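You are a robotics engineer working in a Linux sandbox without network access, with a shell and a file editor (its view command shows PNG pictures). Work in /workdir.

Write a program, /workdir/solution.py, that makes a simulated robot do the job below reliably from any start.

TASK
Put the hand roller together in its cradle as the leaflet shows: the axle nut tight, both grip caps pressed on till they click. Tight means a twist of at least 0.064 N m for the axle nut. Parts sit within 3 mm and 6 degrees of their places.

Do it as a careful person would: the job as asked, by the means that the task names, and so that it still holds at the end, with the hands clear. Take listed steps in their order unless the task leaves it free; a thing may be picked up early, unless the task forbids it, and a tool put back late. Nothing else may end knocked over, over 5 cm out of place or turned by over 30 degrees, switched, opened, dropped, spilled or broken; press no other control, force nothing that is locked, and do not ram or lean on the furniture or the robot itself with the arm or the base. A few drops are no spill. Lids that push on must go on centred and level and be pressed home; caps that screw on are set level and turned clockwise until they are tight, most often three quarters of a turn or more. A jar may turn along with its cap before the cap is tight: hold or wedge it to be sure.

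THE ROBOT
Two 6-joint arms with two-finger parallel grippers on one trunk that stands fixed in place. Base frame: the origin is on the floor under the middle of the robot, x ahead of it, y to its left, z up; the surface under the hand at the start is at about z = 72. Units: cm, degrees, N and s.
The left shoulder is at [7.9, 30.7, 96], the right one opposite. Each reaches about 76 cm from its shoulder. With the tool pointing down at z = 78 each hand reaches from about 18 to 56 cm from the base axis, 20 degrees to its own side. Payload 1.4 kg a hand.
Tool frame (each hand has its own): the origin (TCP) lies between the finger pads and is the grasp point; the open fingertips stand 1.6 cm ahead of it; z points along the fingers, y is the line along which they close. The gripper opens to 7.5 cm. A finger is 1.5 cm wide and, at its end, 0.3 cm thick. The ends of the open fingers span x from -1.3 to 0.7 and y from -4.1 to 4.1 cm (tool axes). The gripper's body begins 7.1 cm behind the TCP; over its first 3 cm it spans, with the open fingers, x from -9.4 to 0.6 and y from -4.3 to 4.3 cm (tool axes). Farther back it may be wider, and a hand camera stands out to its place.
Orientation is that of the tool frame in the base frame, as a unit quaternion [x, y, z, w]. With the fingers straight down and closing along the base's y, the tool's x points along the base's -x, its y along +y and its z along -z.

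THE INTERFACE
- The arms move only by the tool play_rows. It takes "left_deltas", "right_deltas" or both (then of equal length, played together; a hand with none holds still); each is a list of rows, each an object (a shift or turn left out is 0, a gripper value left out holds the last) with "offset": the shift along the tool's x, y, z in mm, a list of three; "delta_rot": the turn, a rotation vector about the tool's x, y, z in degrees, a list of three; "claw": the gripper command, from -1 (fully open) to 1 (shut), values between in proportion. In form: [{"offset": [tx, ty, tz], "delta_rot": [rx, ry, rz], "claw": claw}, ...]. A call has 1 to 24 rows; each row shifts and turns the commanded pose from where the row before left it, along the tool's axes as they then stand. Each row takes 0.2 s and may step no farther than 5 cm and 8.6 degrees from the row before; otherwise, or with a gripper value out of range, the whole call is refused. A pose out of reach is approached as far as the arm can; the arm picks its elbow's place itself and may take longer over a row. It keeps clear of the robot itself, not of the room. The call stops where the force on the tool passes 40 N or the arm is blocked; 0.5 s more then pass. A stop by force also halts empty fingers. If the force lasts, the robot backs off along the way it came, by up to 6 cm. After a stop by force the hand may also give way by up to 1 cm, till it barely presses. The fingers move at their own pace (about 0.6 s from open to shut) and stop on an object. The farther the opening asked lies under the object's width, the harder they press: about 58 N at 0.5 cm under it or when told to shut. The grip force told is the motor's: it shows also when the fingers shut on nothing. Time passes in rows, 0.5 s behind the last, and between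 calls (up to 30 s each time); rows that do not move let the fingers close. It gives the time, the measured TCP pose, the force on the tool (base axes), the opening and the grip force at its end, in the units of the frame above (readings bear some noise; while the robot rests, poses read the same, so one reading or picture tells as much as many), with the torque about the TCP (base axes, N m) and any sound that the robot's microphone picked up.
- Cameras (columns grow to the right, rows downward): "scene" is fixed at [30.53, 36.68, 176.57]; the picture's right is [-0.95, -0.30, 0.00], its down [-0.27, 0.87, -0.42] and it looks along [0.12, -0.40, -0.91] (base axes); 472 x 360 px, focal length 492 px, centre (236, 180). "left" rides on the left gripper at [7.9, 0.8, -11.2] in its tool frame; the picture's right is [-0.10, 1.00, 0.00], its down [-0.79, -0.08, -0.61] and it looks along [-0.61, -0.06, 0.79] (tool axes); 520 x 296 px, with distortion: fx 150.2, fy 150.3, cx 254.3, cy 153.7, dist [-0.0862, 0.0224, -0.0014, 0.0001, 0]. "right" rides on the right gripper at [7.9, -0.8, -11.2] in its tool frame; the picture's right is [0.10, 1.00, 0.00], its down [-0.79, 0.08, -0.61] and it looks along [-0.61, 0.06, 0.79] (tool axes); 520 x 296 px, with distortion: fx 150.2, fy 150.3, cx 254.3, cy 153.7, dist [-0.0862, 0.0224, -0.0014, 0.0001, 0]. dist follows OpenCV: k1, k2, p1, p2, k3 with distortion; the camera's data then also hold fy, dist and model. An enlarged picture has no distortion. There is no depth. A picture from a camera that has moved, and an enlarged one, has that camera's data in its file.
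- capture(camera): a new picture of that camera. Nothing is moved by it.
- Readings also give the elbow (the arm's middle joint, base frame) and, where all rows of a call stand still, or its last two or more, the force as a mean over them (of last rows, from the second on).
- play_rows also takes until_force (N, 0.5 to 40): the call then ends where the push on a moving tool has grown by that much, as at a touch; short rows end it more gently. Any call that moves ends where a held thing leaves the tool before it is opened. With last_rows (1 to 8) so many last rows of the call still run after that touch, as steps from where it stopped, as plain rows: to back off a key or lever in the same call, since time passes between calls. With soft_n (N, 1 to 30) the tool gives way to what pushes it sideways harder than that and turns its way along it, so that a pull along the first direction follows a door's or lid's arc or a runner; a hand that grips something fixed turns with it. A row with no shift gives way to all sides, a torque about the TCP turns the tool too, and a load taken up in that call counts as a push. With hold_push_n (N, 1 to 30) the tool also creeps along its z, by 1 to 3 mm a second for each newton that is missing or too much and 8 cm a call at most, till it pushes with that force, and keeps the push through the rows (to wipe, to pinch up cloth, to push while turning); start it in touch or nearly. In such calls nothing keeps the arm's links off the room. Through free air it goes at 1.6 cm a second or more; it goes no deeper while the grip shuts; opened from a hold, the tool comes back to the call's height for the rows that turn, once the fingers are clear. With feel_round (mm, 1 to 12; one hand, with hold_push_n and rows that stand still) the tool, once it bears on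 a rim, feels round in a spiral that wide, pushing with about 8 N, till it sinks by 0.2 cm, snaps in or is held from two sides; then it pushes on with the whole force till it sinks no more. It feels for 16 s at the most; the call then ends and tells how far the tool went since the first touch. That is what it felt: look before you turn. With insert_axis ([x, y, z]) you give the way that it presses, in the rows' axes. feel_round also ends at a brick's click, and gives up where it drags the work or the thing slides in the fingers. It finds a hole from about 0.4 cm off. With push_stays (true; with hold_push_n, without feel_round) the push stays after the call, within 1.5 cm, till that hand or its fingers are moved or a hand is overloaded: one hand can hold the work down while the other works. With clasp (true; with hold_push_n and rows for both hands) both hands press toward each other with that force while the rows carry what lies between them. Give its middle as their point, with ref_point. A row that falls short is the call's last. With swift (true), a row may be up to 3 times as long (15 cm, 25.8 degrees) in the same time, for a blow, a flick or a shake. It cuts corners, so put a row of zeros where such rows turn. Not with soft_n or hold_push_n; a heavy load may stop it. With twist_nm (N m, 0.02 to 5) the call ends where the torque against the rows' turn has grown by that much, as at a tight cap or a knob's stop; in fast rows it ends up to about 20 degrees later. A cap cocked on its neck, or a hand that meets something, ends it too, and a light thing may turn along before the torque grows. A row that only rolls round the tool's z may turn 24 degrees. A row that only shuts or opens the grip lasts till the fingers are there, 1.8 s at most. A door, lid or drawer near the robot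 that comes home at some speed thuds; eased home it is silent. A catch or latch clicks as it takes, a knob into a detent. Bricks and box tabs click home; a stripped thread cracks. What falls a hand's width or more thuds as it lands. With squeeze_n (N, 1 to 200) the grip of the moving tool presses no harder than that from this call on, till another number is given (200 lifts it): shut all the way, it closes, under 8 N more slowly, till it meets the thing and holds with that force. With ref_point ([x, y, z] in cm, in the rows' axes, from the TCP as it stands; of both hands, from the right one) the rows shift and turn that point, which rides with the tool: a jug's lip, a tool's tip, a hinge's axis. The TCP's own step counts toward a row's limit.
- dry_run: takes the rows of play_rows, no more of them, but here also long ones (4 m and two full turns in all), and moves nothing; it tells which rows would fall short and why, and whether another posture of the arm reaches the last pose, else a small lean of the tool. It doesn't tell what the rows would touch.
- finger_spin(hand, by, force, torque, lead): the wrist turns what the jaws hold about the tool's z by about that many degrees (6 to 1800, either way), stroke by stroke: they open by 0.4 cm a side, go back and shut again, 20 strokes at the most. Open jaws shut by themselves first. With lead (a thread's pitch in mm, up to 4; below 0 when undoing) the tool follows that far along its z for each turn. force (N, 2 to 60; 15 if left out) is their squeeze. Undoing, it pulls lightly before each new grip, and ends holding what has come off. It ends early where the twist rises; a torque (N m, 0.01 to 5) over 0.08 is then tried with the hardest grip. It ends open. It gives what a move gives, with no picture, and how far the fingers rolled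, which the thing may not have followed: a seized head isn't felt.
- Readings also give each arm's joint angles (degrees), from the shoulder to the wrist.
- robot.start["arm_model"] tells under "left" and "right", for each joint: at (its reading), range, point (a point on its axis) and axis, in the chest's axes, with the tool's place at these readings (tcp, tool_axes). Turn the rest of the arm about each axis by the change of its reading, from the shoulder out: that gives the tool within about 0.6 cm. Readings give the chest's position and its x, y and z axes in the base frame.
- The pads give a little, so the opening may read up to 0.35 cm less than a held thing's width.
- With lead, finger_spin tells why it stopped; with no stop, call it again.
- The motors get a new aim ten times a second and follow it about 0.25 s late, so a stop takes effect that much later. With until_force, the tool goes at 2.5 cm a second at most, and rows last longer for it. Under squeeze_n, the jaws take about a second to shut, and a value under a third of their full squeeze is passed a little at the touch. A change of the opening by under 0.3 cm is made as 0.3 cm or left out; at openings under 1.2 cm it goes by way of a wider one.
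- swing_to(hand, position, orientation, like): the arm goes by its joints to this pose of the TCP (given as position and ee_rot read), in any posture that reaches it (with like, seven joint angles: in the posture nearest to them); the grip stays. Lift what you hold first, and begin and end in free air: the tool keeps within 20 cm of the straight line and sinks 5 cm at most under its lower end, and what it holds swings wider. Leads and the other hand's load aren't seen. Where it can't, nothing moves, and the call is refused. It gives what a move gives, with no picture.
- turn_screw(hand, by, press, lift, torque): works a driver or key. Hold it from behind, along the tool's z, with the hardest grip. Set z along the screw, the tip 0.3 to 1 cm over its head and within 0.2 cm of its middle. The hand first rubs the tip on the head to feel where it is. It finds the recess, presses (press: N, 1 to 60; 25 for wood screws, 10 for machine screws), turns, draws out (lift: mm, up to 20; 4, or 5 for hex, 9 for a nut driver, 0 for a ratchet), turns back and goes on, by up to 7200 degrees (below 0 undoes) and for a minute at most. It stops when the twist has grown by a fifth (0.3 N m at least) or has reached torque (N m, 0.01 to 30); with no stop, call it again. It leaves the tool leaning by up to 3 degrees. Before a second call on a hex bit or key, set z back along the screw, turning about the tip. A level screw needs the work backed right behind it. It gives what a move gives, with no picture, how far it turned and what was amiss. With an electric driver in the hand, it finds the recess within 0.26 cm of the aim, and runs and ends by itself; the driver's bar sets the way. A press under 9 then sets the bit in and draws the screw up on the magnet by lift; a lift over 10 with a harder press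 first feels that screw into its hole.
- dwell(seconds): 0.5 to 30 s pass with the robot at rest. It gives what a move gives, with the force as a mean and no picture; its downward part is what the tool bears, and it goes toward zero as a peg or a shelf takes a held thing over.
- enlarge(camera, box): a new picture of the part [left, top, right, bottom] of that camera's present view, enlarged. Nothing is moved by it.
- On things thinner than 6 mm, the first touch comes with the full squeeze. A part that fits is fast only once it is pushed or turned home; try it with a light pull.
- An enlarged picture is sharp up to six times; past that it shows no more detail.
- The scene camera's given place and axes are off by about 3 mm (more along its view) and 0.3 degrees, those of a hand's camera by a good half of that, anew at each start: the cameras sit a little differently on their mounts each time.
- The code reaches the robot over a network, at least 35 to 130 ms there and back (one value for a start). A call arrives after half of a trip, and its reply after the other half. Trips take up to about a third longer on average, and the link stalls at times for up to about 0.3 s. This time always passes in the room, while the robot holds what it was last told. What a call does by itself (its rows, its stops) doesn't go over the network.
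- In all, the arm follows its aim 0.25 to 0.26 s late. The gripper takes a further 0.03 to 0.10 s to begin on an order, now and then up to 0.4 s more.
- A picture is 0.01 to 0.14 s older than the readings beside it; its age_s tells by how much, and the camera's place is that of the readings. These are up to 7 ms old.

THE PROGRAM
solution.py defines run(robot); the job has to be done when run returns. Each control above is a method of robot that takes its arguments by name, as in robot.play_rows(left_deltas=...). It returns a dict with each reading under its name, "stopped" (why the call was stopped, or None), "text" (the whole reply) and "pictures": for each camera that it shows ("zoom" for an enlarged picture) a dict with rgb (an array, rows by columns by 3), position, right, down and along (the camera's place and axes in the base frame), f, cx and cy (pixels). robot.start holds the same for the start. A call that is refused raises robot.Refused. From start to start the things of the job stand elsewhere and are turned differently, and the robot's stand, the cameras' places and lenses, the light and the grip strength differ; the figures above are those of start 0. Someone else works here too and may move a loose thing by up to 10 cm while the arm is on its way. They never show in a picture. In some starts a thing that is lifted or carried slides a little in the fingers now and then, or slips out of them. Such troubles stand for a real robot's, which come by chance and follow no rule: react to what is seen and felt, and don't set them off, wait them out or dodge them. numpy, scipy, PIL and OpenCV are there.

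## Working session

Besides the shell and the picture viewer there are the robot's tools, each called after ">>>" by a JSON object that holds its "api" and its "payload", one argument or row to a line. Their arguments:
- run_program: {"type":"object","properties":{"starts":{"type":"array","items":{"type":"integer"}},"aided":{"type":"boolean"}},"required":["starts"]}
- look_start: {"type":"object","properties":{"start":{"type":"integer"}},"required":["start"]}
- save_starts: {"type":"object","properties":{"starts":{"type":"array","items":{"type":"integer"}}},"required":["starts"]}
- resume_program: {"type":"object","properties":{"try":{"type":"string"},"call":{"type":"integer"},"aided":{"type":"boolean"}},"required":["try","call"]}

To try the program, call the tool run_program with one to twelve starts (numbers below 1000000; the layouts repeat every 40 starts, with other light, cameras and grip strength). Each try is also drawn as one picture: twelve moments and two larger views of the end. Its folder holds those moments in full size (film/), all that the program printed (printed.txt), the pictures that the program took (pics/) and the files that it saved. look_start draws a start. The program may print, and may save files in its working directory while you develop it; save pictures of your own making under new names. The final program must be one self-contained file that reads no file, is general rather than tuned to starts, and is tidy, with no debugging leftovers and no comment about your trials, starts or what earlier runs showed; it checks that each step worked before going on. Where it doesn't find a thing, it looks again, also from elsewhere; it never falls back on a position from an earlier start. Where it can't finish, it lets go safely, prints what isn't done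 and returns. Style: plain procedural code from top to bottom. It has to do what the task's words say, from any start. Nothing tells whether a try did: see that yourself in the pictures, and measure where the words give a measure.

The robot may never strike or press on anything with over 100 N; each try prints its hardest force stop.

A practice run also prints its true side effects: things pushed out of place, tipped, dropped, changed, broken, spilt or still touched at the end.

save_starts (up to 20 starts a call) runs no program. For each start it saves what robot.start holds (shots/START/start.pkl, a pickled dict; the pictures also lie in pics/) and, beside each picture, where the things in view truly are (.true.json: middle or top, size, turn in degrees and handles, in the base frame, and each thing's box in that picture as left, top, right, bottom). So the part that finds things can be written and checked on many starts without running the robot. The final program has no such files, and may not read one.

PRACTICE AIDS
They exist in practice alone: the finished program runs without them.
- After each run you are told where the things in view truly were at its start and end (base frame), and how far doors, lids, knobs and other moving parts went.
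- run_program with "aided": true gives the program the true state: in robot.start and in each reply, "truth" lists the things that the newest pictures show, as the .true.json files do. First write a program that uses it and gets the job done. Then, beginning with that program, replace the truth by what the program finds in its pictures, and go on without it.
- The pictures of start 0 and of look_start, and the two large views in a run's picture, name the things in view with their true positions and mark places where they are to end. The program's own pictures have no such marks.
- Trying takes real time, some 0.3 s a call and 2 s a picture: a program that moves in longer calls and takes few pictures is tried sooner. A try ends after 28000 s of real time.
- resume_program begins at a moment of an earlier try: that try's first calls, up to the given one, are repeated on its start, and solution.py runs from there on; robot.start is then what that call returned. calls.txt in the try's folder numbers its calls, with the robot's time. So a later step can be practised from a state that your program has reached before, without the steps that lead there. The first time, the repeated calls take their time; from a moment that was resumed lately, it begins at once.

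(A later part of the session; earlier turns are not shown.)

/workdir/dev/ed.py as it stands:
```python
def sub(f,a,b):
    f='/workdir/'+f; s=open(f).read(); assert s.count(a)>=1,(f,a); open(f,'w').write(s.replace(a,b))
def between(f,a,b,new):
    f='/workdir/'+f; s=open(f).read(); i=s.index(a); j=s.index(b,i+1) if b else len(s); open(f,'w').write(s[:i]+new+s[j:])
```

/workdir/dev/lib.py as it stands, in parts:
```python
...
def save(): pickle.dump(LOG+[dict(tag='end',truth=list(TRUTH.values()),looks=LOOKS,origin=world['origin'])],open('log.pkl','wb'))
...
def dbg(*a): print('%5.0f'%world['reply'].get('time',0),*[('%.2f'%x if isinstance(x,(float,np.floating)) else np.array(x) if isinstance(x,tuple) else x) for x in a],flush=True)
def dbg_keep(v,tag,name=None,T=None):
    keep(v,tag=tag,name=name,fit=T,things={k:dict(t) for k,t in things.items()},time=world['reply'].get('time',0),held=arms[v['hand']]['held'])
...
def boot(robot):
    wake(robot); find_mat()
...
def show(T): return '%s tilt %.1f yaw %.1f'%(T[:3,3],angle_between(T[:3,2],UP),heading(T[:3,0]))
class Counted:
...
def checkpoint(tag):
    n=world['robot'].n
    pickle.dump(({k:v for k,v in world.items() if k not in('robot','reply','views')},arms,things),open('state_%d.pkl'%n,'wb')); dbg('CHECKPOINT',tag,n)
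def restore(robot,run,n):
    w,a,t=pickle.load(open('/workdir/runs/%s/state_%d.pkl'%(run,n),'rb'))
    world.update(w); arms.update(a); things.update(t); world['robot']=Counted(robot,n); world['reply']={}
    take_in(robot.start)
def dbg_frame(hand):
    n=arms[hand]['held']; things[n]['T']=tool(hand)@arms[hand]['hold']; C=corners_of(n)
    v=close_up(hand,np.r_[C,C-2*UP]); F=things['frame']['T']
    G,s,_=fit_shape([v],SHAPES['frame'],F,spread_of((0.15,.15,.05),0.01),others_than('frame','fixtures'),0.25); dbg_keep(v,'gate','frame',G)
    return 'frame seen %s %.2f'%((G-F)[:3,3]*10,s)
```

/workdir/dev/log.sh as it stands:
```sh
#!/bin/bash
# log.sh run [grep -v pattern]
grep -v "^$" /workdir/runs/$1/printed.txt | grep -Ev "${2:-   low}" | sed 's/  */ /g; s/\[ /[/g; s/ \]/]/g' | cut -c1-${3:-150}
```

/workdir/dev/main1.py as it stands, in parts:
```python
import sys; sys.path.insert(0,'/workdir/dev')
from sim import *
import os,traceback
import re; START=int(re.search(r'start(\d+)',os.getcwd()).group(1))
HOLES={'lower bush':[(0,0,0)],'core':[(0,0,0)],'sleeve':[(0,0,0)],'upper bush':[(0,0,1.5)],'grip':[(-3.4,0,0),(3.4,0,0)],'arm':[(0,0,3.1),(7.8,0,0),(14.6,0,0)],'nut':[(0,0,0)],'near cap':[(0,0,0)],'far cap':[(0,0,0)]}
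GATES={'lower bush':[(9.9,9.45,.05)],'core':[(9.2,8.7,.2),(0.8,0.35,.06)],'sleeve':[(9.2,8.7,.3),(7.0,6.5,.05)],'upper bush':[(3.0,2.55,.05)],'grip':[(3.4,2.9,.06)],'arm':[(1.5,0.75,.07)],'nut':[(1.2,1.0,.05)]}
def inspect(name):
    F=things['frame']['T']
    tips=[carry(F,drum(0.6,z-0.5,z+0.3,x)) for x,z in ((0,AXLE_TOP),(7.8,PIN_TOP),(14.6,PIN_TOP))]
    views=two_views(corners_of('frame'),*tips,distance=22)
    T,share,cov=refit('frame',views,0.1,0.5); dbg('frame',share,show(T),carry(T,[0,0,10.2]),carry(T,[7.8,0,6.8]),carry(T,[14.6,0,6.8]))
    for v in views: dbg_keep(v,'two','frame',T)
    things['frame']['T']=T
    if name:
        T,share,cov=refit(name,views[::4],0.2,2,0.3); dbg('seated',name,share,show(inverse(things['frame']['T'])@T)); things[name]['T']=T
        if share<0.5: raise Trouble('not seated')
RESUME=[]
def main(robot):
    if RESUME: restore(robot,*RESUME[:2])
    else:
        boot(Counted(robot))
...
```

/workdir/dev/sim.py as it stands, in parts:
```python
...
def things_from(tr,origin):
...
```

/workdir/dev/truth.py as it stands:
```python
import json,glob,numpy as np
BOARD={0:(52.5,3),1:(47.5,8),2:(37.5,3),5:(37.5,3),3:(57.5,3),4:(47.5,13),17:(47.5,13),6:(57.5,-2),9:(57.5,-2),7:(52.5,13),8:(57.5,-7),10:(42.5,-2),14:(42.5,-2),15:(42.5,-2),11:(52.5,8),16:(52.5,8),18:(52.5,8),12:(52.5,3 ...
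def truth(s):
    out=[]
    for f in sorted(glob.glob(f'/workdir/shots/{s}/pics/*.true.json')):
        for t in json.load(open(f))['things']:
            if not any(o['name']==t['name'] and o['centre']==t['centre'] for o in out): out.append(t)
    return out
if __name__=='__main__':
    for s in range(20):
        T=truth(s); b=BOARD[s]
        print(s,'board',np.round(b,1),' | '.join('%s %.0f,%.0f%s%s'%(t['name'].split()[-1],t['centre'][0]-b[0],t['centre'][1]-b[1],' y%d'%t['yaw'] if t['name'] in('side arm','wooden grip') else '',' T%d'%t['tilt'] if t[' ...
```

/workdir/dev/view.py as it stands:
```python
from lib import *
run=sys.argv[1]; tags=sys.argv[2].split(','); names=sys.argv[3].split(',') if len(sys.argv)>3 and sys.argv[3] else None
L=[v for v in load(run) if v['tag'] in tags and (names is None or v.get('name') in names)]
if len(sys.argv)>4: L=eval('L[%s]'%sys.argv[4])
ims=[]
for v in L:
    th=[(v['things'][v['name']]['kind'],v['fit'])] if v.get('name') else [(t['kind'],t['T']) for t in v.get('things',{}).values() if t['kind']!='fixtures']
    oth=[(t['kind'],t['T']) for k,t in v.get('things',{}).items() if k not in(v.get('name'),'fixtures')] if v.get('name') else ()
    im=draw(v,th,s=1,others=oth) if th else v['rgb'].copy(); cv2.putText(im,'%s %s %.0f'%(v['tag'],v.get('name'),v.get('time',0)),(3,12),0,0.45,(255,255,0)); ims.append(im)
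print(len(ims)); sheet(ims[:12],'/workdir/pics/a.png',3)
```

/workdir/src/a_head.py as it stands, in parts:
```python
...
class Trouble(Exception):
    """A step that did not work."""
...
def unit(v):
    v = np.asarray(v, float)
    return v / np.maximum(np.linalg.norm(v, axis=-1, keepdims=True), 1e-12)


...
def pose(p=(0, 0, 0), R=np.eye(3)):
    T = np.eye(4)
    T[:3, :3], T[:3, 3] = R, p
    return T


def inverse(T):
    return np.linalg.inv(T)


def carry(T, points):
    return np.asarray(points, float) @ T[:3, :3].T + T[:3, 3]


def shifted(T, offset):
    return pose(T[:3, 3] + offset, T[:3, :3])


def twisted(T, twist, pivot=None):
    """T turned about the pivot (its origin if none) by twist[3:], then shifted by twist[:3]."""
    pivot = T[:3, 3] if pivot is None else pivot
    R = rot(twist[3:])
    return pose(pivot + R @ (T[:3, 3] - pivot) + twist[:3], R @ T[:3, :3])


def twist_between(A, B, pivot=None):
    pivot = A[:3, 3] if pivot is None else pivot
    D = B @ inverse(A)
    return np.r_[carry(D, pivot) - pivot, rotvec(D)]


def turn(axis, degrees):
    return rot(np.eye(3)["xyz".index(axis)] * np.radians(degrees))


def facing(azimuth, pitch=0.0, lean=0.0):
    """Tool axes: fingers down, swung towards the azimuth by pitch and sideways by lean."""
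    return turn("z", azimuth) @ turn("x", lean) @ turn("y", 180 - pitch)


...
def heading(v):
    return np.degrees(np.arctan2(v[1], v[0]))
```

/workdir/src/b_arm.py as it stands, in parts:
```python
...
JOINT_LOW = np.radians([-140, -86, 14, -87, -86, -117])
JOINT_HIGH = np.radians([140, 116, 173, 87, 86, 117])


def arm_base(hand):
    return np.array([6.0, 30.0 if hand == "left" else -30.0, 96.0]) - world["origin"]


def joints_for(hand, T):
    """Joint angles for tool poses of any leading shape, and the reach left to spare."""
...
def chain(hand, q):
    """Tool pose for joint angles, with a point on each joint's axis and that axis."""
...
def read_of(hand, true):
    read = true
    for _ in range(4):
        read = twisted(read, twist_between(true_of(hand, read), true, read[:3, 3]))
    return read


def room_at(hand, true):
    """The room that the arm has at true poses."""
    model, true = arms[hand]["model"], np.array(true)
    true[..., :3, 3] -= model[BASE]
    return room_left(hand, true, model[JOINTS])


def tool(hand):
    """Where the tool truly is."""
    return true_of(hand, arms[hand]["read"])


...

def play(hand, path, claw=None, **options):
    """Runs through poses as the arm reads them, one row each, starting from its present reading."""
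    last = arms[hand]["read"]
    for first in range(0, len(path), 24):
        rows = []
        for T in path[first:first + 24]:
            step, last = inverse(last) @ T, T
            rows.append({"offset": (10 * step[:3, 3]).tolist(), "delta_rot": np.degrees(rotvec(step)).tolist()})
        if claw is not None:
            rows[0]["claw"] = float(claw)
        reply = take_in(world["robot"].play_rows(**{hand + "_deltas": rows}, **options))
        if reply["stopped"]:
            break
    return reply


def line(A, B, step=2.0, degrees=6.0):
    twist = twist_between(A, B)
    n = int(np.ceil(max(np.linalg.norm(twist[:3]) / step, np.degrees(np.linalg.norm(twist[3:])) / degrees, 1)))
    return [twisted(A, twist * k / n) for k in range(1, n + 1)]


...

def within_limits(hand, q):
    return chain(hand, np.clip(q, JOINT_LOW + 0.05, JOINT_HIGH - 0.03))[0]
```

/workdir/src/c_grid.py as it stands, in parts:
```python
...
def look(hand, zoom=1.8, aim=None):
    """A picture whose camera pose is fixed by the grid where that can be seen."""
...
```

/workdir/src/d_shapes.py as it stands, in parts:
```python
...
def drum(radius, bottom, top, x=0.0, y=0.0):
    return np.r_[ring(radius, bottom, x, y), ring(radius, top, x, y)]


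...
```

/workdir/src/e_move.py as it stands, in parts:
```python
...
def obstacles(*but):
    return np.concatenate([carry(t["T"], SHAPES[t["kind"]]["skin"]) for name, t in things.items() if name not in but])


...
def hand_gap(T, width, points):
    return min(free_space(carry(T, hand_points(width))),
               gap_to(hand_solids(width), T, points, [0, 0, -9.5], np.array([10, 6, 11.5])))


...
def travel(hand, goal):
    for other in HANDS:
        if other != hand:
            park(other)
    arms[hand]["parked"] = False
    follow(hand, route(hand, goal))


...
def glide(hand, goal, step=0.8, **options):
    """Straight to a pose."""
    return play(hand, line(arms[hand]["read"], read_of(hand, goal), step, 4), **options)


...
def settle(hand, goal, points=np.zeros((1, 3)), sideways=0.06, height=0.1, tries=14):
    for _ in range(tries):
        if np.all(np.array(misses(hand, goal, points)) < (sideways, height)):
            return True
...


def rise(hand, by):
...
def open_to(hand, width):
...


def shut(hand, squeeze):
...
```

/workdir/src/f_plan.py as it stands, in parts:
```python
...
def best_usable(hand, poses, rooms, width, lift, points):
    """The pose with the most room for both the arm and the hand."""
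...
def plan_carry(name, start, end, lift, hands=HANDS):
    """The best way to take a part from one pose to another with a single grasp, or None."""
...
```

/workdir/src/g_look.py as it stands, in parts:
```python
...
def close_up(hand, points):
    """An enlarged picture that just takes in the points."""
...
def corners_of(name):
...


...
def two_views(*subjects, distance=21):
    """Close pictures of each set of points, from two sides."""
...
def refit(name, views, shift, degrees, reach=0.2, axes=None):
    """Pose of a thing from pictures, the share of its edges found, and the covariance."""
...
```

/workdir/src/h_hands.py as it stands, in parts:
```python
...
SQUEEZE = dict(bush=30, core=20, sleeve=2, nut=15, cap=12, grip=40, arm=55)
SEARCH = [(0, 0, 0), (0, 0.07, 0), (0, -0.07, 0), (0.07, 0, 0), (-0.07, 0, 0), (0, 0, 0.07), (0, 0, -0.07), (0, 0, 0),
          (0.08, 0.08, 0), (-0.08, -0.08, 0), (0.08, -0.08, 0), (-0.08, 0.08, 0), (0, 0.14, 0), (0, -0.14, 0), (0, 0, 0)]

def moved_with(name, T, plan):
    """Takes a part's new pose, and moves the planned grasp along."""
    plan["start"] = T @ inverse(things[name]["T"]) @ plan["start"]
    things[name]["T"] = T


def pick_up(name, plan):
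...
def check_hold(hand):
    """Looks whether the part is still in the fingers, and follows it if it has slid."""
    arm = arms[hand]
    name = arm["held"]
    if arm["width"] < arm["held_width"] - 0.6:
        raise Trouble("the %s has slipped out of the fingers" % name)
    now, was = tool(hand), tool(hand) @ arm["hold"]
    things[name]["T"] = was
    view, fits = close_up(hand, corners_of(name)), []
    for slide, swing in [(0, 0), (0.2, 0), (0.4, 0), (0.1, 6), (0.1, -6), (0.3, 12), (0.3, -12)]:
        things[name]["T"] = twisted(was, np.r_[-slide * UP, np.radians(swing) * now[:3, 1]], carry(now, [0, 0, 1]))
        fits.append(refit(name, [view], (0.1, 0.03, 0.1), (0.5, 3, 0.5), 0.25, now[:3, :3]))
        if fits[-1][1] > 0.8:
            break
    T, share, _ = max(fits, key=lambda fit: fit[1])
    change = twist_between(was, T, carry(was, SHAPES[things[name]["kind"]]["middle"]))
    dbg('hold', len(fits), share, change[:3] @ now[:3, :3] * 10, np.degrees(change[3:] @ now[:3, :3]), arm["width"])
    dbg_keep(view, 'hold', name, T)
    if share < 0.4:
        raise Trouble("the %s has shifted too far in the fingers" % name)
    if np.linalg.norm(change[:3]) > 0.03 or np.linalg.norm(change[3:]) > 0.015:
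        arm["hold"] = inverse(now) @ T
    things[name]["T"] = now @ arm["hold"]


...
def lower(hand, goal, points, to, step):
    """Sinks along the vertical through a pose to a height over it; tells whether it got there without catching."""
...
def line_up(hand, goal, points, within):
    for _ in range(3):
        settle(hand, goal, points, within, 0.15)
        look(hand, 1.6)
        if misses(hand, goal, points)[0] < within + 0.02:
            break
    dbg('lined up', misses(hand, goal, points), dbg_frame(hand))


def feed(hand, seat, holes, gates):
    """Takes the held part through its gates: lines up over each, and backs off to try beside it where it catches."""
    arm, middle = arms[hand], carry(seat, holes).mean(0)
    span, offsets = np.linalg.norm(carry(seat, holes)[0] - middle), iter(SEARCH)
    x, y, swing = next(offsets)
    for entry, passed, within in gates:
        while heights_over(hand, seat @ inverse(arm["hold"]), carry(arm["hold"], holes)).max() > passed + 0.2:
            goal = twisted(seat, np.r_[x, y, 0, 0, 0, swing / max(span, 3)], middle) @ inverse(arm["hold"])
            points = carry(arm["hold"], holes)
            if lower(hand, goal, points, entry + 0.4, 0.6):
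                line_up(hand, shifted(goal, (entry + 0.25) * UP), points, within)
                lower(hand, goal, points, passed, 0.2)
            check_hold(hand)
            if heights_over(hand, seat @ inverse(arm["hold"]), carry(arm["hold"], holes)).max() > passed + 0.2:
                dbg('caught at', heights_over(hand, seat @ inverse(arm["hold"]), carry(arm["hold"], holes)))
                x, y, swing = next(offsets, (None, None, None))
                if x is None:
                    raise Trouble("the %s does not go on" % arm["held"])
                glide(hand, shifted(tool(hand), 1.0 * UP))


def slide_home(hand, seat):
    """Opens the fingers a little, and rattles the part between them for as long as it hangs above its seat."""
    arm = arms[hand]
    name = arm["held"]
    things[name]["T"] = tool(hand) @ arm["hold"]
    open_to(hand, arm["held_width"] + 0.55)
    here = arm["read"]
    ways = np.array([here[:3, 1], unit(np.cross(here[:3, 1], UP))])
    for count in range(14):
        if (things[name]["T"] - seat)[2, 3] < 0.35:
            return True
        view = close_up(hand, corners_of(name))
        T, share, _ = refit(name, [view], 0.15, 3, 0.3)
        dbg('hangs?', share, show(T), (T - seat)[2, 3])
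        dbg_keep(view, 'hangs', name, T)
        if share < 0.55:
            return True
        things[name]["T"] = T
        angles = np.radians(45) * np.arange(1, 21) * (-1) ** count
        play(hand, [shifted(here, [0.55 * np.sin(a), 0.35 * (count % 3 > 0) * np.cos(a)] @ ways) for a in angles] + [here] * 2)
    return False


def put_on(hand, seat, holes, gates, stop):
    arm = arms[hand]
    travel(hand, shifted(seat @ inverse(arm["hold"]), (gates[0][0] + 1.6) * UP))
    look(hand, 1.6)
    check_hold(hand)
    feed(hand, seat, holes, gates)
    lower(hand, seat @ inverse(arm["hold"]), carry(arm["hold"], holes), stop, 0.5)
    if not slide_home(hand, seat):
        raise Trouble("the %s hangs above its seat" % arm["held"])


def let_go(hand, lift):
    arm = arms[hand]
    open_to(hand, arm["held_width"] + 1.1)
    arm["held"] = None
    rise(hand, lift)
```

```bash
cd /workdir/dev; python3 - <<'E'
from ed import *
sub('src/b_arm.py','''def play(hand, path, claw=None, **options):
    """Runs through poses as the arm reads them, one row each, starting from its present reading."""
    last = arms[hand]["read"]
''','''def play(hand, path, claw=None, start=None, **options):
    """Runs through poses as the arm reads them, one row each, from a start or from its present reading."""
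    last = arms[hand]["read"] if start is None else start
''')
sub('src/b_arm.py','''def within_limits(''','''def straining(hand, read, point, force):
    """The aim at which the soft joints, held at a reading, push with a force at a point of the tool."""
    q = joints_for(hand, read)[0]
    _, points, axes = chain(hand, q)
    return chain(hand, q + np.cross(axes, carry(read, point) - points) @ force / STIFFNESS)[0]


def within_limits(''')
sub('src/b_arm.py','''JOINT_HIGH = np.radians([140, 116, 173, 87, 86, 117])
''','''JOINT_HIGH = np.radians([140, 116, 173, 87, 86, 117])
STIFFNESS = np.array([8000, 8000, 9000, 1500, 1000, 1000])
''')
between('src/h_hands.py','SEARCH = ','def moved_with','\n\n')
between('src/h_hands.py','def feed(','def slide_home','''def next_try(caught, window):
    """The offset at which a part most likely goes on, after the offsets at which it has caught."""
    offsets = np.mgrid[-20:21, -20:21].transpose(1, 2, 0) * 0.02
    belief = (1 + np.sum(offsets ** 2, -1) / 0.12 ** 2) ** -2.5
    for offset in caught:
        belief *= 1 - 0.7 * np.exp(-(np.linalg.norm(offsets - offset, axis=-1) / window) ** 4)
    return offsets.reshape(-1, 2)[cv2.GaussianBlur(belief, (0, 0), np.hypot(window / 2, 0.02) / 0.02).argmax()]


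def feed(hand, seat, holes, gate):
    """Takes the held part through a gate: lines up over it, and backs off to try beside it where it catches."""
    arm, places, caught = arms[hand], carry(seat, holes), []
    entry, passed, window = gate
    for count in range(14):
        swing = (0, 0, 0.012, -0.012)[count % 4] * (len(holes) > 1)
        goal = twisted(seat, np.r_[next_try(caught, window), 0, 0, 0, swing], places.mean(0)) @ inverse(arm["hold"])
        points = carry(arm["hold"], holes)
        if lower(hand, goal, points, entry + 0.5, 0.6):
            line_up(hand, shifted(goal, (entry + 0.3) * UP), points, max(window / 2, 0.05))
            lower(hand, goal, points, passed, 0.2)
        check_hold(hand)
        miss = carry(tool(hand) @ arm["hold"], holes) - places
        if miss[:, 2].max() < passed + 0.2:
            return
        dbg('caught at', miss.ravel(), next_try(caught, window))
        caught.append(miss[:, :2].mean(0))
        glide(hand, shifted(tool(hand), 1.1 * UP))
    raise Trouble("the %s does not go on" % arm["held"])


''')
between('src/h_hands.py','def put_on','def let_go','''def put_on(hand, seat, holes, gates, stop):
    arm = arms[hand]
    travel(hand, shifted(seat @ inverse(arm["hold"]), (gates[0][0] + 1.6) * UP))
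    look(hand, 1.6)
    check_hold(hand)
    for gate in gates:
        feed(hand, seat, holes, gate)
    lower(hand, seat @ inverse(arm["hold"]), carry(arm["hold"], holes), stop, 0.5)


''')
sub('src/h_hands.py','def slide_home(hand, seat):','def slide_home(hand, seat, ledge):')
sub('src/h_hands.py','as long as it hangs above its seat.','as long as it hangs on the axle\'s ledge.')
sub('src/h_hands.py','''[2, 3] < 0.35:
            return True''','''[2, 3] < ledge - 0.4:
            return True''')
open('/workdir/src/h_hands.py','a').write('''

# ---------------------------------------------------------------- pressing

def press_pose(name, place, width):
    """A hand, its pose and the point of its fingertips for pressing on a place."""
    points = obstacles(name)
    for pitch in np.arange(0, 61, 7.5):
        tip = np.array([0.5 if pitch else -0.05, 0, 1.6])
        poses = np.array([pose(place - facing(a, pitch) @ tip, facing(a, pitch)) for a in range(-180, 180, 10)])
        for hand in sorted(HANDS, key=lambda hand: -room_at(hand, poses).max()):
            above = pose(0.3 * UP) @ poses
            found = best_usable(hand, above, np.minimum(room_at(hand, pose(3 * UP) @ poses), 3.5) - 0.7, width, 2.5, points)
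            if found is not None:
                return hand, shifted(found, -0.3 * UP), tip
    raise Trouble("the %s cannot be pressed" % name)


def bear_down(hand, tip, most):
    """Pushes straight down, harder and harder, until something clicks; tells whether it did."""
    rest = aim = arms[hand]["read"]
    out, trim, clicked = unit((rest[:3, 3] - arm_base(hand)) * [1, 1, 0]), np.zeros(3), False
    for force in np.arange(4, most + 0.1, 4):
        last, aim = aim, straining(hand, rest, tip, trim - force * UP)
        reply = play(hand, line(last, aim, 0.4, 2) + [aim] * 2, start=last)
        felt, clicked = arms[hand]["force"], "click" in reply["text"]
        dbg('   push', force, felt, twist_between(rest, arms[hand]["read"], carry(rest, tip)) * [10, 10, 10, 57, 57, 57], reply.get("sound"))
        if clicked or reply["stopped"] or felt[2] > most or np.linalg.norm((carry(arms[hand]["read"], tip) - carry(rest, tip))[:2]) > 0.9:
            break
        trim += 0.5 * (felt @ out) * out
    play(hand, line(aim, rest, 0.6, 3), start=aim)
    return clicked


def press(name, place, width, most):
    hand, goal, tip = press_pose(name, place, width)
    travel(hand, shifted(goal, 2.5 * UP))
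    look(hand, 1.6, place)
    open_to(hand, width)
    lower(hand, goal, tip[None], 0.7, 0.6)
    line_up(hand, shifted(goal, 0.5 * UP), tip[None], 0.08)
    lower(hand, goal, tip[None], -1.0, 0.2)
    clicked = bear_down(hand, tip, most)
    rise(hand, 2.5)
    return clicked
''')
sub('src/h_hands.py',''', dbg_frame(hand))''',''')''')
open('/workdir/src/k_job.py','w').write('''# ---------------------------------------------------------------- the leaflet's steps
# Seats are in the frame's own axes.  A gate is a height over the seat at which a
# hole meets something, a height at which it has passed that, and its play there.
# A press is a point of the seated part with the fingers' opening for it.

def step(kind, seat, holes, gates, presses, stop=0.1, ledge=99.0):
    return dict(kind=kind, seat=seat, holes=carry(inverse(seat), holes), gates=gates, stop=stop, ledge=ledge,
                presses=[(carry(inverse(seat), point), width) for point, width in presses])


def cap_step(x):
    return step("cap", pose([x, 0, 5.9]), [(x, 0, 5.9)], [(0.9, 0.55, 0.12)], [((x, 0, 7.1), 0)])


STEPS = {
    "lower bush": step("bush", pose([0, 0, 0.3]), [(0, 0, 0.3)], [(9.9, 9.45, 0.09)], [((0, 0, 1), 2.0)], 2.4, 8.5),
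    "core": step("core", pose([0, 0, 1]), [(0, 0, 1)], [(9.2, 8.7, 0.45), (0.8, 0.35, 0.12)], [((0, 0, 8), 1.9)]),
    "sleeve": step("sleeve", pose([0, 0, 1]), [(0, 0, 1)], [(9.2, 8.7, 0.8), (7, 6.5, 0.1)], [((0, 0, 8), 3.0)]),
    "upper bush": step("bush", pose([0, 0, 8.7], turn("x", 180)), [(0, 0, 7.2)], [(3, 2.55, 0.09)], [((0, 0, 8.7), 1.4)], ledge=1.6),
    "grip": step("grip", pose([11.2, 0, 3.4]), [(x, 0, 3.4) for x in PIN_AT], [(3.4, 2.9, 0.12)], [((11.2, 0, 5.6), 0)]),
    "arm": step("arm", pose([0, 0, 5.6]), [(0, 0, 8.7)] + [(x, 0, 5.6) for x in PIN_AT], [(1.5, 0.75, 0.12)],
                [((0, 0, 9), 1.2), ((11.2, 0, 5.9), 0)]),
    "nut": step("nut", pose([0, 0, 9]), [(0, 0, 9)], [], []),
    "near cap": cap_step(PIN_AT[0]),
    "far cap": cap_step(PIN_AT[1])}


def seat_of(name):
    seat = things["frame"]["T"] @ STEPS[name]["seat"]
    if name == "sleeve":
        ends = carry(things["core"]["T"], [(0, 0, 0), (0, 0, 7)])
        return shifted(seat, (ends[ends[:, 2].argmax()] - carry(seat, 7 * UP)) * [1, 1, 0])
    return seat


def inspect_frame():
    """Measures the frame anew, and gives the pictures."""
    tips = [carry(things["frame"]["T"], drum(1.0, z - 1.5, z + 0.5, x)) for x, z in [(0, AXLE_TOP)] + [(x, PIN_TOP) for x in PIN_AT]]
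    views = two_views(corners_of("frame"), *tips, distance=22)
    things["frame"]["T"], share, _ = refit("frame", views, (0.1, 0.1, 0.03), (0.2, 0.5, 0.5))
    dbg('frame', share, show(things["frame"]["T"]))
    dbg_keep(views[0], 'two', 'frame', things["frame"]["T"])
    return views


def height_over_seat(name):
    """How far a part stands above its seat, by the fit that explains the pictures best; None if it is not there."""
    seat, step, fits = things["frame"]["T"] @ STEPS[name]["seat"], STEPS[name], []
    things[name]["T"] = seat
    views = inspect_frame()
    seat = things["frame"]["T"] @ step["seat"]
    for height in [*np.arange(0, 1.7, 0.2), step["ledge"]]:
        things[name]["T"] = shifted(seat, height * UP)
        fits.append(refit(name, views, 0.12, 2, 0.25))
    things[name]["T"], share, _ = max(fits, key=lambda fit: fit[1])
    miss = carry(things[name]["T"], step["holes"]) - carry(seat, step["holes"])
    dbg('seated', name, np.array([f[1] for f in fits]), miss.ravel())
    dbg_keep(views[1 + (name == 'near cap') + 2 * (name == 'far cap')], 'seat', name, things[name]["T"])
    dbg_keep(views[5 + (name == 'near cap') + 2 * (name == 'far cap')], 'seat', name, things[name]["T"])
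    return miss[:, 2].max() if share > 0.5 and np.abs(miss[:, :2]).max() < 0.35 else None


def fetch(name):
    """Picks a part up for its seat; gives the hand, the seat as turned for that grasp, and the holes."""
    step = STEPS[name]
    lift = step["gates"][0][0] + 1.6 - step["stop"] if step["gates"] else 2.8
    plan = plan_carry(name, things[name]["T"], shifted(seat_of(name), step["stop"] * UP), lift)
    dbg('PLAN', name, plan["hand"], (plan["start"] @ plan["grasp"])[:3, 2], (plan["end"] @ plan["grasp"])[:3, 2])
    pick_up(name, plan)
    seat = shifted(plan["end"], -step["stop"] * UP)
    return plan["hand"], seat, carry(inverse(seat) @ seat_of(name), step["holes"])


def fit_part(name):
    step = STEPS[name]
    hand, seat, holes = fetch(name)
    put_on(hand, seat, holes, step["gates"], step["stop"])
    slide_home(hand, seat, step["ledge"])
    let_go(hand, max(2.5, 11.5 - tool(hand)[2, 3]))
    for most in (8, 16, 28, None):
        height = height_over_seat(name)
        if height is None:
            raise Trouble("the %s is not on the frame" % name)
        if height < 0.15:
            return
        for point, width in step["presses"] if most else []:
            press(name, carry(things[name]["T"], point), width, 32 if step["kind"] == "cap" else most)
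    raise Trouble("the %s does not go down to its seat" % name)
''')
open('/workdir/dev/main1.py','w').write('''import sys; sys.path.insert(0,'/workdir/dev')
from sim import *
import os,traceback,re
START=int(re.search(r'start(\\d+)',os.getcwd()).group(1))
CFG=dict(resume=None,names=list(STEPS)[:6],after=None)
def main(robot):
    if CFG['resume']: restore(robot,*CFG['resume'])
    else:
        boot(Counted(robot))
        things.update(things_from(truth(START%40),np.r_[BOARD[START%40],72.6])); inspect_frame()
    for n in CFG['names']:
        checkpoint(n); fit_part(n)
    checkpoint('end')
    if CFG['after']: CFG['after']()
def run(robot):
    try: main(robot)
    except Exception: traceback.print_exc(file=sys.stdout,limit=-3)
    save(); print(' \\n'*1200)
''')
E
cd ..; cat > solution.py <<'E'
import sys; sys.path.insert(0,'/workdir/dev')
from main1 import *
CFG.update(resume=('023_start2',397),names=['upper bush','grip','arm'])
E
```

```text
(no output)
```

>>> {"api": "resume_program", "payload": {
  "try": "023_start2",
  "call": 397
}}

```text
start 2: the program ran to its end; ended at 599 s after 262 calls; force stops 0; side effects: none; picture: runs/026_start2/film.png
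truly, at the start (base frame, cm): nylon bush middle [23.6, 23.3, 73.3], turned -141.0 degrees; roller core middle [27.6, 1.0, 76.1], turned -138.0 degrees; rubber sleeve middle [26.1, 15.2, 76.1], turned -99.0 degrees; nylon bush middle [41.0, 27.0, 73.3], turned 90.0 degrees; wooden grip middle [35.7, 8.9, 73.7], turned 143.0 degrees; side arm middle [39.4, 37.2, 74.3], turned 35.0 degrees; axle nut middle [21.3, -12.4, 73.1], turned 157.0 degrees; grip cap middle [37.6, -11.6, 73.2], turned 136.0 degrees; grip cap middle [35.9, -19.2, 73.2], turned 135.0 degrees; roller frame middle [43.0, 1.3, 77.7], turned -90.0 degrees; project board middle [37.5, 3.0, 74.3], turned -90.0 degrees; hand roller leaflet middle [70.5, 10.2, 85.3], turned -100.0 degrees
truly, at the end (base frame, cm): nylon bush middle [43.1, 9.0, 73.6], turned 116.0 degrees; roller core middle [43.1, 9.1, 77.1], turned -37.0 degrees; rubber sleeve middle [43.1, 9.1, 77.1], turned -23.0 degrees; nylon bush middle [43.1, 9.0, 80.6], turned 60.0 degrees; wooden grip middle [43.1, -2.2, 77.1], turned 90.0 degrees; side arm middle [43.1, 1.3, 79.9], turned -90.0 degrees; axle nut middle [21.3, -12.4, 73.1], turned 157.0 degrees; grip cap middle [37.6, -11.6, 73.2], turned 136.0 degrees; grip cap middle [35.9, -19.2, 73.2], turned 135.0 degrees; roller frame middle [43.1, 1.3, 77.7], turned -90.0 degrees; project board middle [37.5, 3.0, 74.3], turned -90.0 degrees; hand roller leaflet middle [70.5, 10.2, 85.3], turned -100.0 degrees
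  0.22 0.22 0.  ] [ 0.01  0.04 -0.01  0.02  0.03  0.01  0.04  0.03  0.03]
  598 CHECKPOINT end 659
```

```bash
cd /workdir; dev/log.sh 026_start2 "   low| hold |hover|at grasp|fingers|^ $"
```

```text
 347 CHECKPOINT upper bush 397
 347 PLAN upper bush left [0. 0. -1.] [0. -0. -1.]
 363 shut 2.89 27.50 [0.9 -0.8 0.2]
 374 lined up [0.07 0.03]
 397 frame 0.68 [5.52 6. -0.01] tilt 0.2 yaw -90.2
 397 seated upper bush [0.46 0.91 0.92 0.91 0.91 0.92 0.42 0.42 0.41 0.41] [0.02 0.02 0.58]
 414 lined up [0.04 0.03]
 423 push 4.00 [0. -0.7 5.7] [-0.57 -0.2 -2.1 -0. 0.25 0.] None
 425 push 8.00 [2.5 -2.4 10.2] [-0.97 -0.57 -3.2 -0.26 0.25 -0.11] None
 436 frame 0.69 [5.5 6.01 0.03] tilt 0.0 yaw -90.2
 436 seated upper bush [0.91 0.91 0.91 0.91 0.92 0.41 0.41 0.39 0.19 0.19] [0.04 0.04 0.38]
 446 lined up [0.04 0.05]
 455 push 4.00 [-0.9 -0.4 6.4] [-0.3 -0.1 -0.5 0. 0. 0.] None
 456 push 8.00 [0.9 -0.4 10.9] [-0.8 -0.39 -1.51 0.05 0.36 -0.1] None
 458 push 12.00 [1.4 -0.9 13.5] [-0.59 -0.13 -2.9 -0.11 0.31 -0.1] None
 460 push 16.00 [0.9 -0.8 15.6] [-0.61 -0.82 -6.31 -0.06 0.41 -0.1] None
 472 frame 0.74 [5.51 6. -0.01] tilt 0.2 yaw -90.3
 472 seated upper bush [0.94 0.93 0.93 0.38 0.42 0.43 0.43 0.16 0.16 0.16] [0.05 0.05 -0.]
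 472 CHECKPOINT grip 536
 472 PLAN grip right [-0.1 0.08 -0.99] [0. 0.13 -0.99]
 497 shut 2.51 35.60 [-0.5 -3. 0.7]
 510 lined up [0.03 0.02]
 533 frame 0.76 [5.52 6.01 0.07] tilt 0.6 yaw -89.8
 533 seated grip [0.95 0.95 0.95 0.39 0.42 0.33 0.35 0.42 0.16 0.] [0.06 -0.02 -0.07 -0. -0.02 -0.05]
 533 CHECKPOINT arm 593
 533 PLAN arm left [0. 0. -1.] [0.01 0. -1.]
 554 shut 1.70 55.30 [0.3 -0.3 0.8]
 579 lined up [0.06 0.05]
 598 frame 0.73 [5.52 6.02 0.05] tilt 0.4 yaw -89.8
 598 seated arm [0.76 0.75 0.52 0.49 0.49 0.2 0.2 0.22 0.22 0.] [0.01 0.04 -0.01 0.02 0.03 0.01 0.04 0.03 0.03]
 598 CHECKPOINT end 659
```

```bash
cd /workdir; cat > solution.py <<'E'
import sys; sys.path.insert(0,'/workdir/dev')
from main1 import *
def nut():
    hand,seat,holes=fetch('nut'); arm=arms[hand]
    travel(hand, shifted(seat @ inverse(arm["hold"]), 2.8 * UP)); look(hand,1.6); check_hold(hand)
    goal=seat@inverse(arm['hold']); pts=carry(arm['hold'],holes)
    lower(hand,goal,pts,1.7,0.6); line_up(hand,shifted(goal,1.5*UP),pts,0.04)
    checkpoint('over')
    lower(hand,goal,pts,0.0,0.2); check_hold(hand)
    dbg('nut at',(carry(tool(hand)@arm['hold'],holes)-carry(seat,holes)),world['reply']['text'][-300:])
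    checkpoint('on')
CFG.update(resume=('026_start2',659),names=[],after=nut)
E
```

```text
(no output)
```

>>> {"api": "resume_program", "payload": {
  "try": "026_start2",
  "call": 659
}}

```text
start 2: the program ran to its end; ended at 652 s after 58 calls; force stops 0; side effects: br nut is still touched; picture: runs/027_start2/film.png
truly, at the start (base frame, cm): nylon bush middle [23.6, 23.3, 73.3], turned -141.0 degrees; roller core middle [27.6, 1.0, 76.1], turned -138.0 degrees; rubber sleeve middle [26.1, 15.2, 76.1], turned -99.0 degrees; nylon bush middle [41.0, 27.0, 73.3], turned 90.0 degrees; wooden grip middle [35.7, 8.9, 73.7], turned 143.0 degrees; side arm middle [39.4, 37.2, 74.3], turned 35.0 degrees; axle nut middle [21.3, -12.4, 73.1], turned 157.0 degrees; grip cap middle [37.6, -11.6, 73.2], turned 136.0 degrees; grip cap middle [35.9, -19.2, 73.2], turned 135.0 degrees; roller frame middle [43.0, 1.3, 77.7], turned -90.0 degrees; project board middle [37.5, 3.0, 74.3], turned -90.0 degrees; hand roller leaflet middle [70.5, 10.2, 85.3], turned -100.0 degrees
truly, at the end (base frame, cm): nylon bush middle [43.0, 9.0, 73.6], turned 116.0 degrees; roller core middle [43.0, 9.1, 77.1], turned -37.0 degrees; rubber sleeve middle [43.1, 9.1, 77.1], turned -23.0 degrees; nylon bush middle [43.0, 9.1, 80.6], turned 60.0 degrees; wooden grip middle [43.1, -2.2, 77.1], turned 90.0 degrees; side arm middle [43.1, 1.3, 79.9], turned -90.0 degrees; axle nut middle [43.0, 9.0, 82.8], turned 49.0 degrees; grip cap middle [37.6, -11.6, 73.2], turned 136.0 degrees; grip cap middle [35.9, -19.2, 73.2], turned 135.0 degrees; roller frame middle [43.0, 1.3, 77.7], turned -90.0 degrees; project board middle [37.5, 3.0, 74.3], turned -90.0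 degrees; hand roller leaflet middle [70.5, 10.2, 85.3], turned -100.0 degrees
nut at [[-0.1  -0.21  0.26]] 5.83 times; it has an f, cx and cy of its own
  652 CHECKPOINT on 717
```

```bash
cd /workdir; dev/log.sh 027_start2 "^ $"; cd dev; python3 view.py 027_start2 hover,hold nut -3:
```

```text
 599 CHECKPOINT end 659
 599 PLAN nut left [-0.38 -0.05 -0.92] [0.13 0.36 -0.92]
 605 hover nut 0.55 [-0.23 -0.21 0.05 0.06 -0.07 -0.]
 614 at grasp [-0.69 0.48 -0.1 0.06 -0.02 -0.03] [-2. 2.1 1.3]
 617 shut 2.05 15.10 [-1.4 1.2 0.5]
 617 in fingers 0.52 [-0.21 1.55 0.22 0.02 -0.07 -0.] [-0.24 0.02 1.78]
 619 hold 4 0.81 [0.8 -0.14 -1.16] [-0.01 0.51 -0.04] 2.05
 626 hold 7 0.76 [-1.06 -0.11 1.55] [-0.24 4.37 -0.09] 2.05
 627 low 2.41 lag 0.00 [-2.73 0.84] [-0.3 -0.3 -0.3] 2.05
 628 low 1.88 lag 0.06 [-0.96 0.51] [7.4 -9.5 0.] 2.05
 629 low 1.83 lag 0.19 [-0.77 0.76] [-0.1 -0.4 -0.5] 2.05
 630 low 1.51 lag 0.02 [-0.19 0.06] [1.8 -4.1 1.2] 2.05
 644 lined up [0.08 0.01]
 644 CHECKPOINT over 707
 645 low 1.48 lag -0.33 [0.58 0.06] [2.1 -2.4 1.1] 2.05
 646 low 1.39 lag 0.00 [0.05 -0.25] [-0.1 0.4 0.5] 2.05
 647 low 1.21 lag 0.02 [-0.38 -1.01] [5.3 -5.5 1.1] 2.05
 648 low 0.98 lag 0.00 [-0.03 -1.] [-1.1 -0.2 0.4] 2.00
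 649 low 0.64 lag 0.00 [-0.45 -0.75] [0.1 -0.8 1.8] 2.00
 650 low 0.63 lag 0.19 [-0.36 -0.91] [0.7 -1.5 1.9] 2.00
 650 low 0.63 lag 0.38 [-0.3 -0.89] [-0.1 1.3 1.3] 2.00
 651 low 0.60 lag 0.55 [-0.07 -0.59] [-1.6 1.9 2.4] 2.00
 652 low 0.59 lag 0.74 [0.21 -0.59] [-2.6 2.1 2.2] 2.00
 652 hold 7 0.67 [-2.05 -0.67 2.89] [0.04 -9.11 0.02] 2.00
 652 nut at [[-0.1 -0.21 0.26]] 5.83 times; it has an f, cx and cy of its own
 652 CHECKPOINT on 717
3
```

View /workdir/pics/a.png

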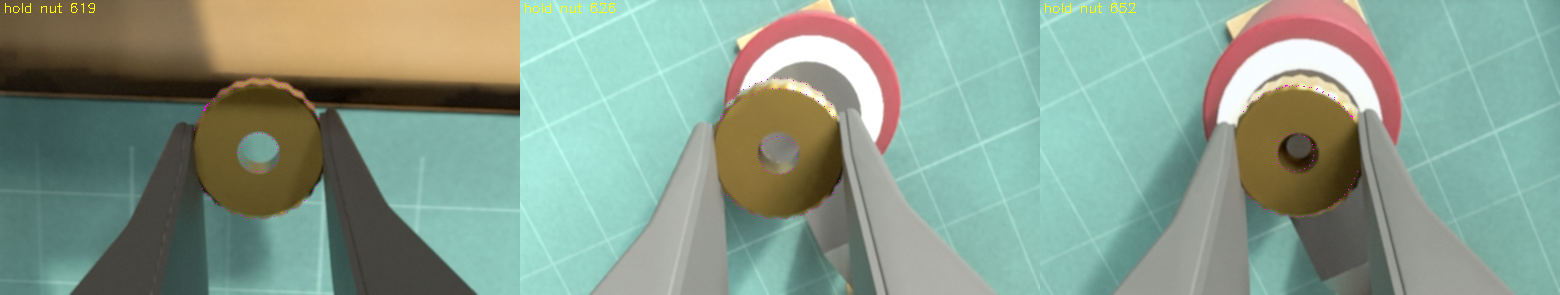

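```bash
cd /workdir/dev; python3 - <<'E'
from ed import *
sub('src/h_hands.py','''    T, share, _ = max(fits, key=lambda fit: fit[1])
    change =''','''    T, share, _ = max(fits, key=lambda fit: fit[1] + 0.12 * (fit is fits[0]))
    change =''')
sub('src/h_hands.py','if fits[-1][1] > 0.8:','if fits[-1][1] > 0.72:')
open('/workdir/src/i_nut.py','w').write('''# ---------------------------------------------------------------- turning the nut

NUT_OPENING = 3.2


def nut_grasp(azimuth, pitch):
    """The tool's pose, from the middle of the nut's underside, with its fingertips clear of the side arm."""
    R = facing(azimuth, pitch)
    lowest = np.array([0.5 if pitch else -0.05, 0, 1.6])
    return pose(0.35 * UP + R @ ([0, 0, 0.35] - lowest) * [1, 1, 0] - R @ lowest * UP, R)


def nut_strokes(place):
    """The hand, the pitch and the run of azimuths, clockwise, that give the longest stroke."""
    azimuths, points, options = np.arange(170, -171, -5), obstacles("nut", "frame", "arm", "upper bush", "sleeve", "core"), []
    for hand in HANDS:
        for pitch in np.arange(0, 61, 7.5):
            poses = np.array([shifted(nut_grasp(a, pitch), place) for a in azimuths])
            good = np.minimum(room_at(hand, poses), room_at(hand, pose(2 * UP) @ poses)) > 1
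            good[good] = [hand_gap(T, NUT_OPENING, points) > 0.4 for T in poses[good]]
            for run in np.split(np.arange(len(good)), np.nonzero(np.diff(good))[0] + 1):
                if good[run[0]] and len(run) > 4:
                    spare = max(len(run) - 29, 0) // 2
                    run = run[spare:spare + 29]
                    options.append((np.log(len(run)) - pitch / 45 + spare / 100, hand, pitch, azimuths[run].tolist()))
    if not options:
        raise Trouble("the nut cannot be reached")
    return max(options)[1:]
''')
E
cd ..; cat > solution.py <<'E'
import sys; sys.path.insert(0,'/workdir/dev')
from main1 import *
def nut():
    let_go('left',2.5)
    place=carry(things['frame']['T'],[0,0,9.7]); things['nut']['T']=pose(place)
    hand,pitch,az=nut_strokes(place); print(hand,pitch,az[0],az[-1]); arm=arms[hand]
    travel(hand,shifted(nut_grasp(az[0],pitch),place+2*UP)); open_to(hand,NUT_OPENING); look(hand,1.6)
    for k in range(8):
        G=shifted(nut_grasp(az[0],pitch),place); pts=carry(inverse(G),[place+.5*UP])
        glide(hand,shifted(G,0.3*UP)); settle(hand,G,pts,0.12,0.1)
        shut(hand,8); w=arm['width']; t0=np.array(world['reply'][hand+'_torque'])
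        path=[read_of(hand,shifted(nut_grasp(a,pitch),place-0.2*UP)) for a in az]
        r=play(hand,path,twist_nm=0.12)
        dbg('turned',w,heading(-tool(hand)[:3,0]),carry(tool(hand),pts)[0]-place,r['stopped'],t0,np.array(r[hand+'_torque']),arm['force'],r.get('sound'))
        v=close_up(hand,corners_of('nut')); dbg_keep(v,'nut')
        t=[t for t in world['reply']['truth'] if t['name']=='axle nut'][0]; print('      ',t['centre'],t['yaw'],t['tilt'])
        place[2]=t['centre'][2]-73.1
        open_to(hand,NUT_OPENING)
        a=heading(-tool(hand)[:3,0])
        play(hand,[read_of(hand,shifted(nut_grasp(b,pitch),place+0.6*UP)) for b in az[::-1] if b>a-1])
    print(r['text'][:1500]); checkpoint('turned')
CFG.update(resume=('027_start2',717),names=[],after=nut)
E
```

```text
(no output)
```

>>> {"api": "resume_program", "payload": {
  "try": "027_start2",
  "call": 717,
  "aided": true
}}

```text
start 2: the program ran to its end; ended at 869 s after 102 calls; force stops 0; side effects: none; picture: runs/028_start2/film.png
truly, at the start (base frame, cm): nylon bush middle [23.6, 23.3, 73.3], turned -141.0 degrees; roller core middle [27.6, 1.0, 76.1], turned -138.0 degrees; rubber sleeve middle [26.1, 15.2, 76.1], turned -99.0 degrees; nylon bush middle [41.0, 27.0, 73.3], turned 90.0 degrees; wooden grip middle [35.7, 8.9, 73.7], turned 143.0 degrees; side arm middle [39.4, 37.2, 74.3], turned 35.0 degrees; axle nut middle [21.3, -12.4, 73.1], turned 157.0 degrees; grip cap middle [37.6, -11.6, 73.2], turned 136.0 degrees; grip cap middle [35.9, -19.2, 73.2], turned 135.0 degrees; roller frame middle [43.0, 1.3, 77.7], turned -90.0 degrees; project board middle [37.5, 3.0, 74.3], turned -90.0 degrees; hand roller leaflet middle [70.5, 10.2, 85.3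], turned -100.0 degrees
truly, at the end (base frame, cm): rubber sleeve middle [43.2, 9.1, 77.1], turned -24.0 degrees; nylon bush middle [43.1, 9.1, 80.6], turned 59.0 degrees; wooden grip middle [43.0, -2.1, 77.1], turned 90.0 degrees; side arm middle [43.0, 1.4, 79.9], turned -90.0 degrees; axle nut middle [43.1, 9.1, 82.5], turned -166.0 degrees; grip cap middle [37.6, -11.6, 73.2], turned 136.0 degrees; grip cap middle [35.9, -19.2, 73.2], turned 135.0 degrees; roller frame middle [43.0, 1.4, 77.7], turned -90.0 degrees; project board middle [37.5, 3.0, 74.3], turned -90.0 degrees; hand roller leaflet middle [70.5, 10.2, 85.3], turned -100.0 degrees
96.01]
chest axes: [[1.0, 0.0, 0.0], [0.0, 1.0, 0.0], [0.0, 0.0, 1.0]]
  869 CHECKPOINT turned 819
```

```bash
cd /workdir; dev/log.sh 028_start2 "^ $" 400
```

```text
 652 CHECKPOINT end 717
left 0.0 40 -100
 679 turned 2.08 -99.21 [0.15 0.09 0.38] None [0.06 -0.01 -0.01] [0.02 0.05 0.05] [3.8 -2.1 1.9] None
 [43.1, 9.1, 82.8] -77.0 0
 706 turned 2.02 -99.55 [0.13 -0.03 0.51] None [0.03 -0.01 0.01] [0.04 0.16 0.1] [9.5 -7.7 2.2] None
 [43.1, 9.1, 82.7] 149.0 0
 735 turned 2.02 -99.38 [0.2 0.03 0.5] None [0. 0.04 0.01] [0.15 0.02 0.09] [8.8 -7.8 2.] None
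 [43.1, 9.1, 82.7] 13.0 0
 759 turned 0.00 -99.24 [0.63 0.29 0.89] None [0.07 0.03 0.12] [0. 0.01 0.01] [3.3 -2.2 1.7] None
 [43.0, 9.1, 82.7] 19.0 0
 785 turned 2.00 -99.96 [0.1 -0.19 0.57] None [-0.02 0.05 -0.02] [-0.02 0.13 0.07] [8.3 -6.3 2.] None
 [43.1, 9.0, 82.7] -121.0 0
 808 turned 2.00 -99.06 [0.17 0.18 0.6] None [-0.02 -0.02 0.01] [-0.01 -0.12 0.1] [-6.3 2.9 1.] None
 [43.1, 9.1, 82.6] 104.0 0
 836 turned 2.00 -99.79 [0.16 0.01 0.44] None [-0.03 0.02 -0.02] [0.05 0.06 0.08] [7.3 -5.7 2.] None
 [43.1, 9.1, 82.6] -32.0 0
 860 turned 2.00 -99.54 [0.05 0.13 0.43] None [0. -0.04 0.04] [-0.05 -0.09 0.1] [-9.6 5.4 -0.6] None
 [43.1, 9.1, 82.5] -166.0 0
time: 860.3
left_position: [43.17, 8.49, 84.73]
left_ee_rot: [0.771, 0.637, 0.018, 0.007]
left_contact_force: [-9.6, 5.4, -0.6]
left_torque: [-0.05, -0.09, 0.1]
left_grip_width: 2.0
left_grip_force: 6.6
left_joint angles: [36.1, 42.3, 0.0, 77.3, 59.1, 91.8, -64.7]
left_elbow: [21.98, 18.39, 115.51]
right_position: [28.91, -40.93, 97.23]
right_ee_rot: [0.132, 0.991, 0.001, 0.0]
right_contact_force: [0.2, 0.4, -0.4]
right_torque: [-0.01, -0.02, 0.03]
right_grip_width: 7.51
right_grip_force: 0.0
right_joint angles: [-24.0, 5.4, 0.0, 100.7, 73.9, 89.9, -8.8]
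right_elbow: [10.11, -31.8, 122.3]
left joints allow a turn about the tool's z of: [50.0, -190.0]
chest position: [-0.01, -0.02, 96.01]
chest axes: [[1.0, 0.0, 0.0], [0.0, 1.0, 0.0], [0.0, 0.0, 1.0]]
 869 CHECKPOINT turned 819
```

```bash
cd /workdir; cat > solution.py <<'E'
import sys; sys.path.insert(0,'/workdir/dev')
from main1 import *
def nut():
    place=carry(things['frame']['T'],[0,0,9.4]); things['nut']['T']=pose(place)
    hand,pitch,az=nut_strokes(place); arm=arms[hand]; extra=0
    for k in range(26):
        G=shifted(nut_grasp(az[0],pitch),place); pts=carry(inverse(G),[place+.5*UP]); n=world['robot'].n
        glide(hand,G); ok=settle(hand,G,pts,0.2,0.12); n=world['robot'].n-n; e=carry(tool(hand),pts)[0]-place-.5*UP
        sq,tw=[(8,.1),(8,.1),(8,.2),(15,.2),(15,.3),(30,.3),(30,.5),(58,.8),(58,2)][extra]
        shut(hand,sq); w=arm['width']
        path=[read_of(hand,shifted(nut_grasp(a,pitch),place-0.2*UP)) for a in az]
        r=play(hand,path,twist_nm=tw)
        v=close_up(hand,corners_of('nut')); dbg_keep(v,'nut')
        t=[t for t in world['reply']['truth'] if t['name']=='axle nut'][0]
        dbg(n,e,sq,tw,w,arm['width'],'to %.0f'%heading(-tool(hand)[:3,0]),r['stopped'],np.array(r[hand+'_torque']),r.get('sound'),t['centre'],t['yaw'])
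        place[2]=t['centre'][2]-73.1
        open_to(hand,NUT_OPENING)
        a=heading(-tool(hand)[:3,0])
        play(hand,[read_of(hand,shifted(nut_grasp(b,pitch),place+0.3*UP)) for b in az[::-1] if b>a-1] or [arm['read']])
        if extra or r['stopped'] or k>14: extra+=1; checkpoint('x%d'%extra)
        if extra>8 or r.get('sound'): break
CFG.update(resume=('028_start2',819),names=[],after=nut)
E
```

```text
(no output)
```

>>> {"api": "resume_program", "payload": {
  "try": "028_start2",
  "call": 819,
  "aided": true
}}

```text
start 2: the program ran to its end; ended at 1258 s after 150 calls; force stops 0; side effects: br nut is still touched; picture: runs/029_start2/film.png
truly, at the start (base frame, cm): nylon bush middle [23.6, 23.3, 73.3], turned -141.0 degrees; roller core middle [27.6, 1.0, 76.1], turned -138.0 degrees; rubber sleeve middle [26.1, 15.2, 76.1], turned -99.0 degrees; nylon bush middle [41.0, 27.0, 73.3], turned 90.0 degrees; wooden grip middle [35.7, 8.9, 73.7], turned 143.0 degrees; side arm middle [39.4, 37.2, 74.3], turned 35.0 degrees; axle nut middle [21.3, -12.4, 73.1], turned 157.0 degrees; grip cap middle [37.6, -11.6, 73.2], turned 136.0 degrees; grip cap middle [35.9, -19.2, 73.2], turned 135.0 degrees; roller frame middle [43.0, 1.3, 77.7], turned -90.0 degrees; project board middle [37.5, 3.0, 74.3], turned -90.0 degrees; hand roller leaflet middle [70.5, 10.2, 85.3], turned -100.0 degrees
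truly, at the end (base frame, cm): nylon bush middle [43.0, 9.0, 73.8], turned 118.0 degrees; rubber sleeve middle [42.6, 9.1, 77.2], turned -19.0 degrees; nylon bush middle [42.1, 9.1, 80.6], turned 65.0 degrees; wooden grip middle [43.2, -2.1, 77.3], turned 93.0 degrees; side arm middle [42.6, 1.3, 80.1], turned -86.0 degrees; axle nut middle [41.9, 9.0, 82.3], turned 55.0 degrees; grip cap middle [37.6, -11.6, 73.2], turned 136.0 degrees; grip cap middle [35.9, -19.2, 73.2], turned 135.0 degrees; roller frame middle [43.0, 1.4, 77.8], turned -86.0 degrees; project board middle [37.5, 3.0, 74.3], turned -90.0 degrees; hand roller leaflet middle [70.5, 10.2, 85.3], turned -100.0 degrees
e is now the measured one [-0.02  0.    0.  ] None [41.8, 9.0, 82.3] 54.00
 1258 CHECKPOINT x9 969
```

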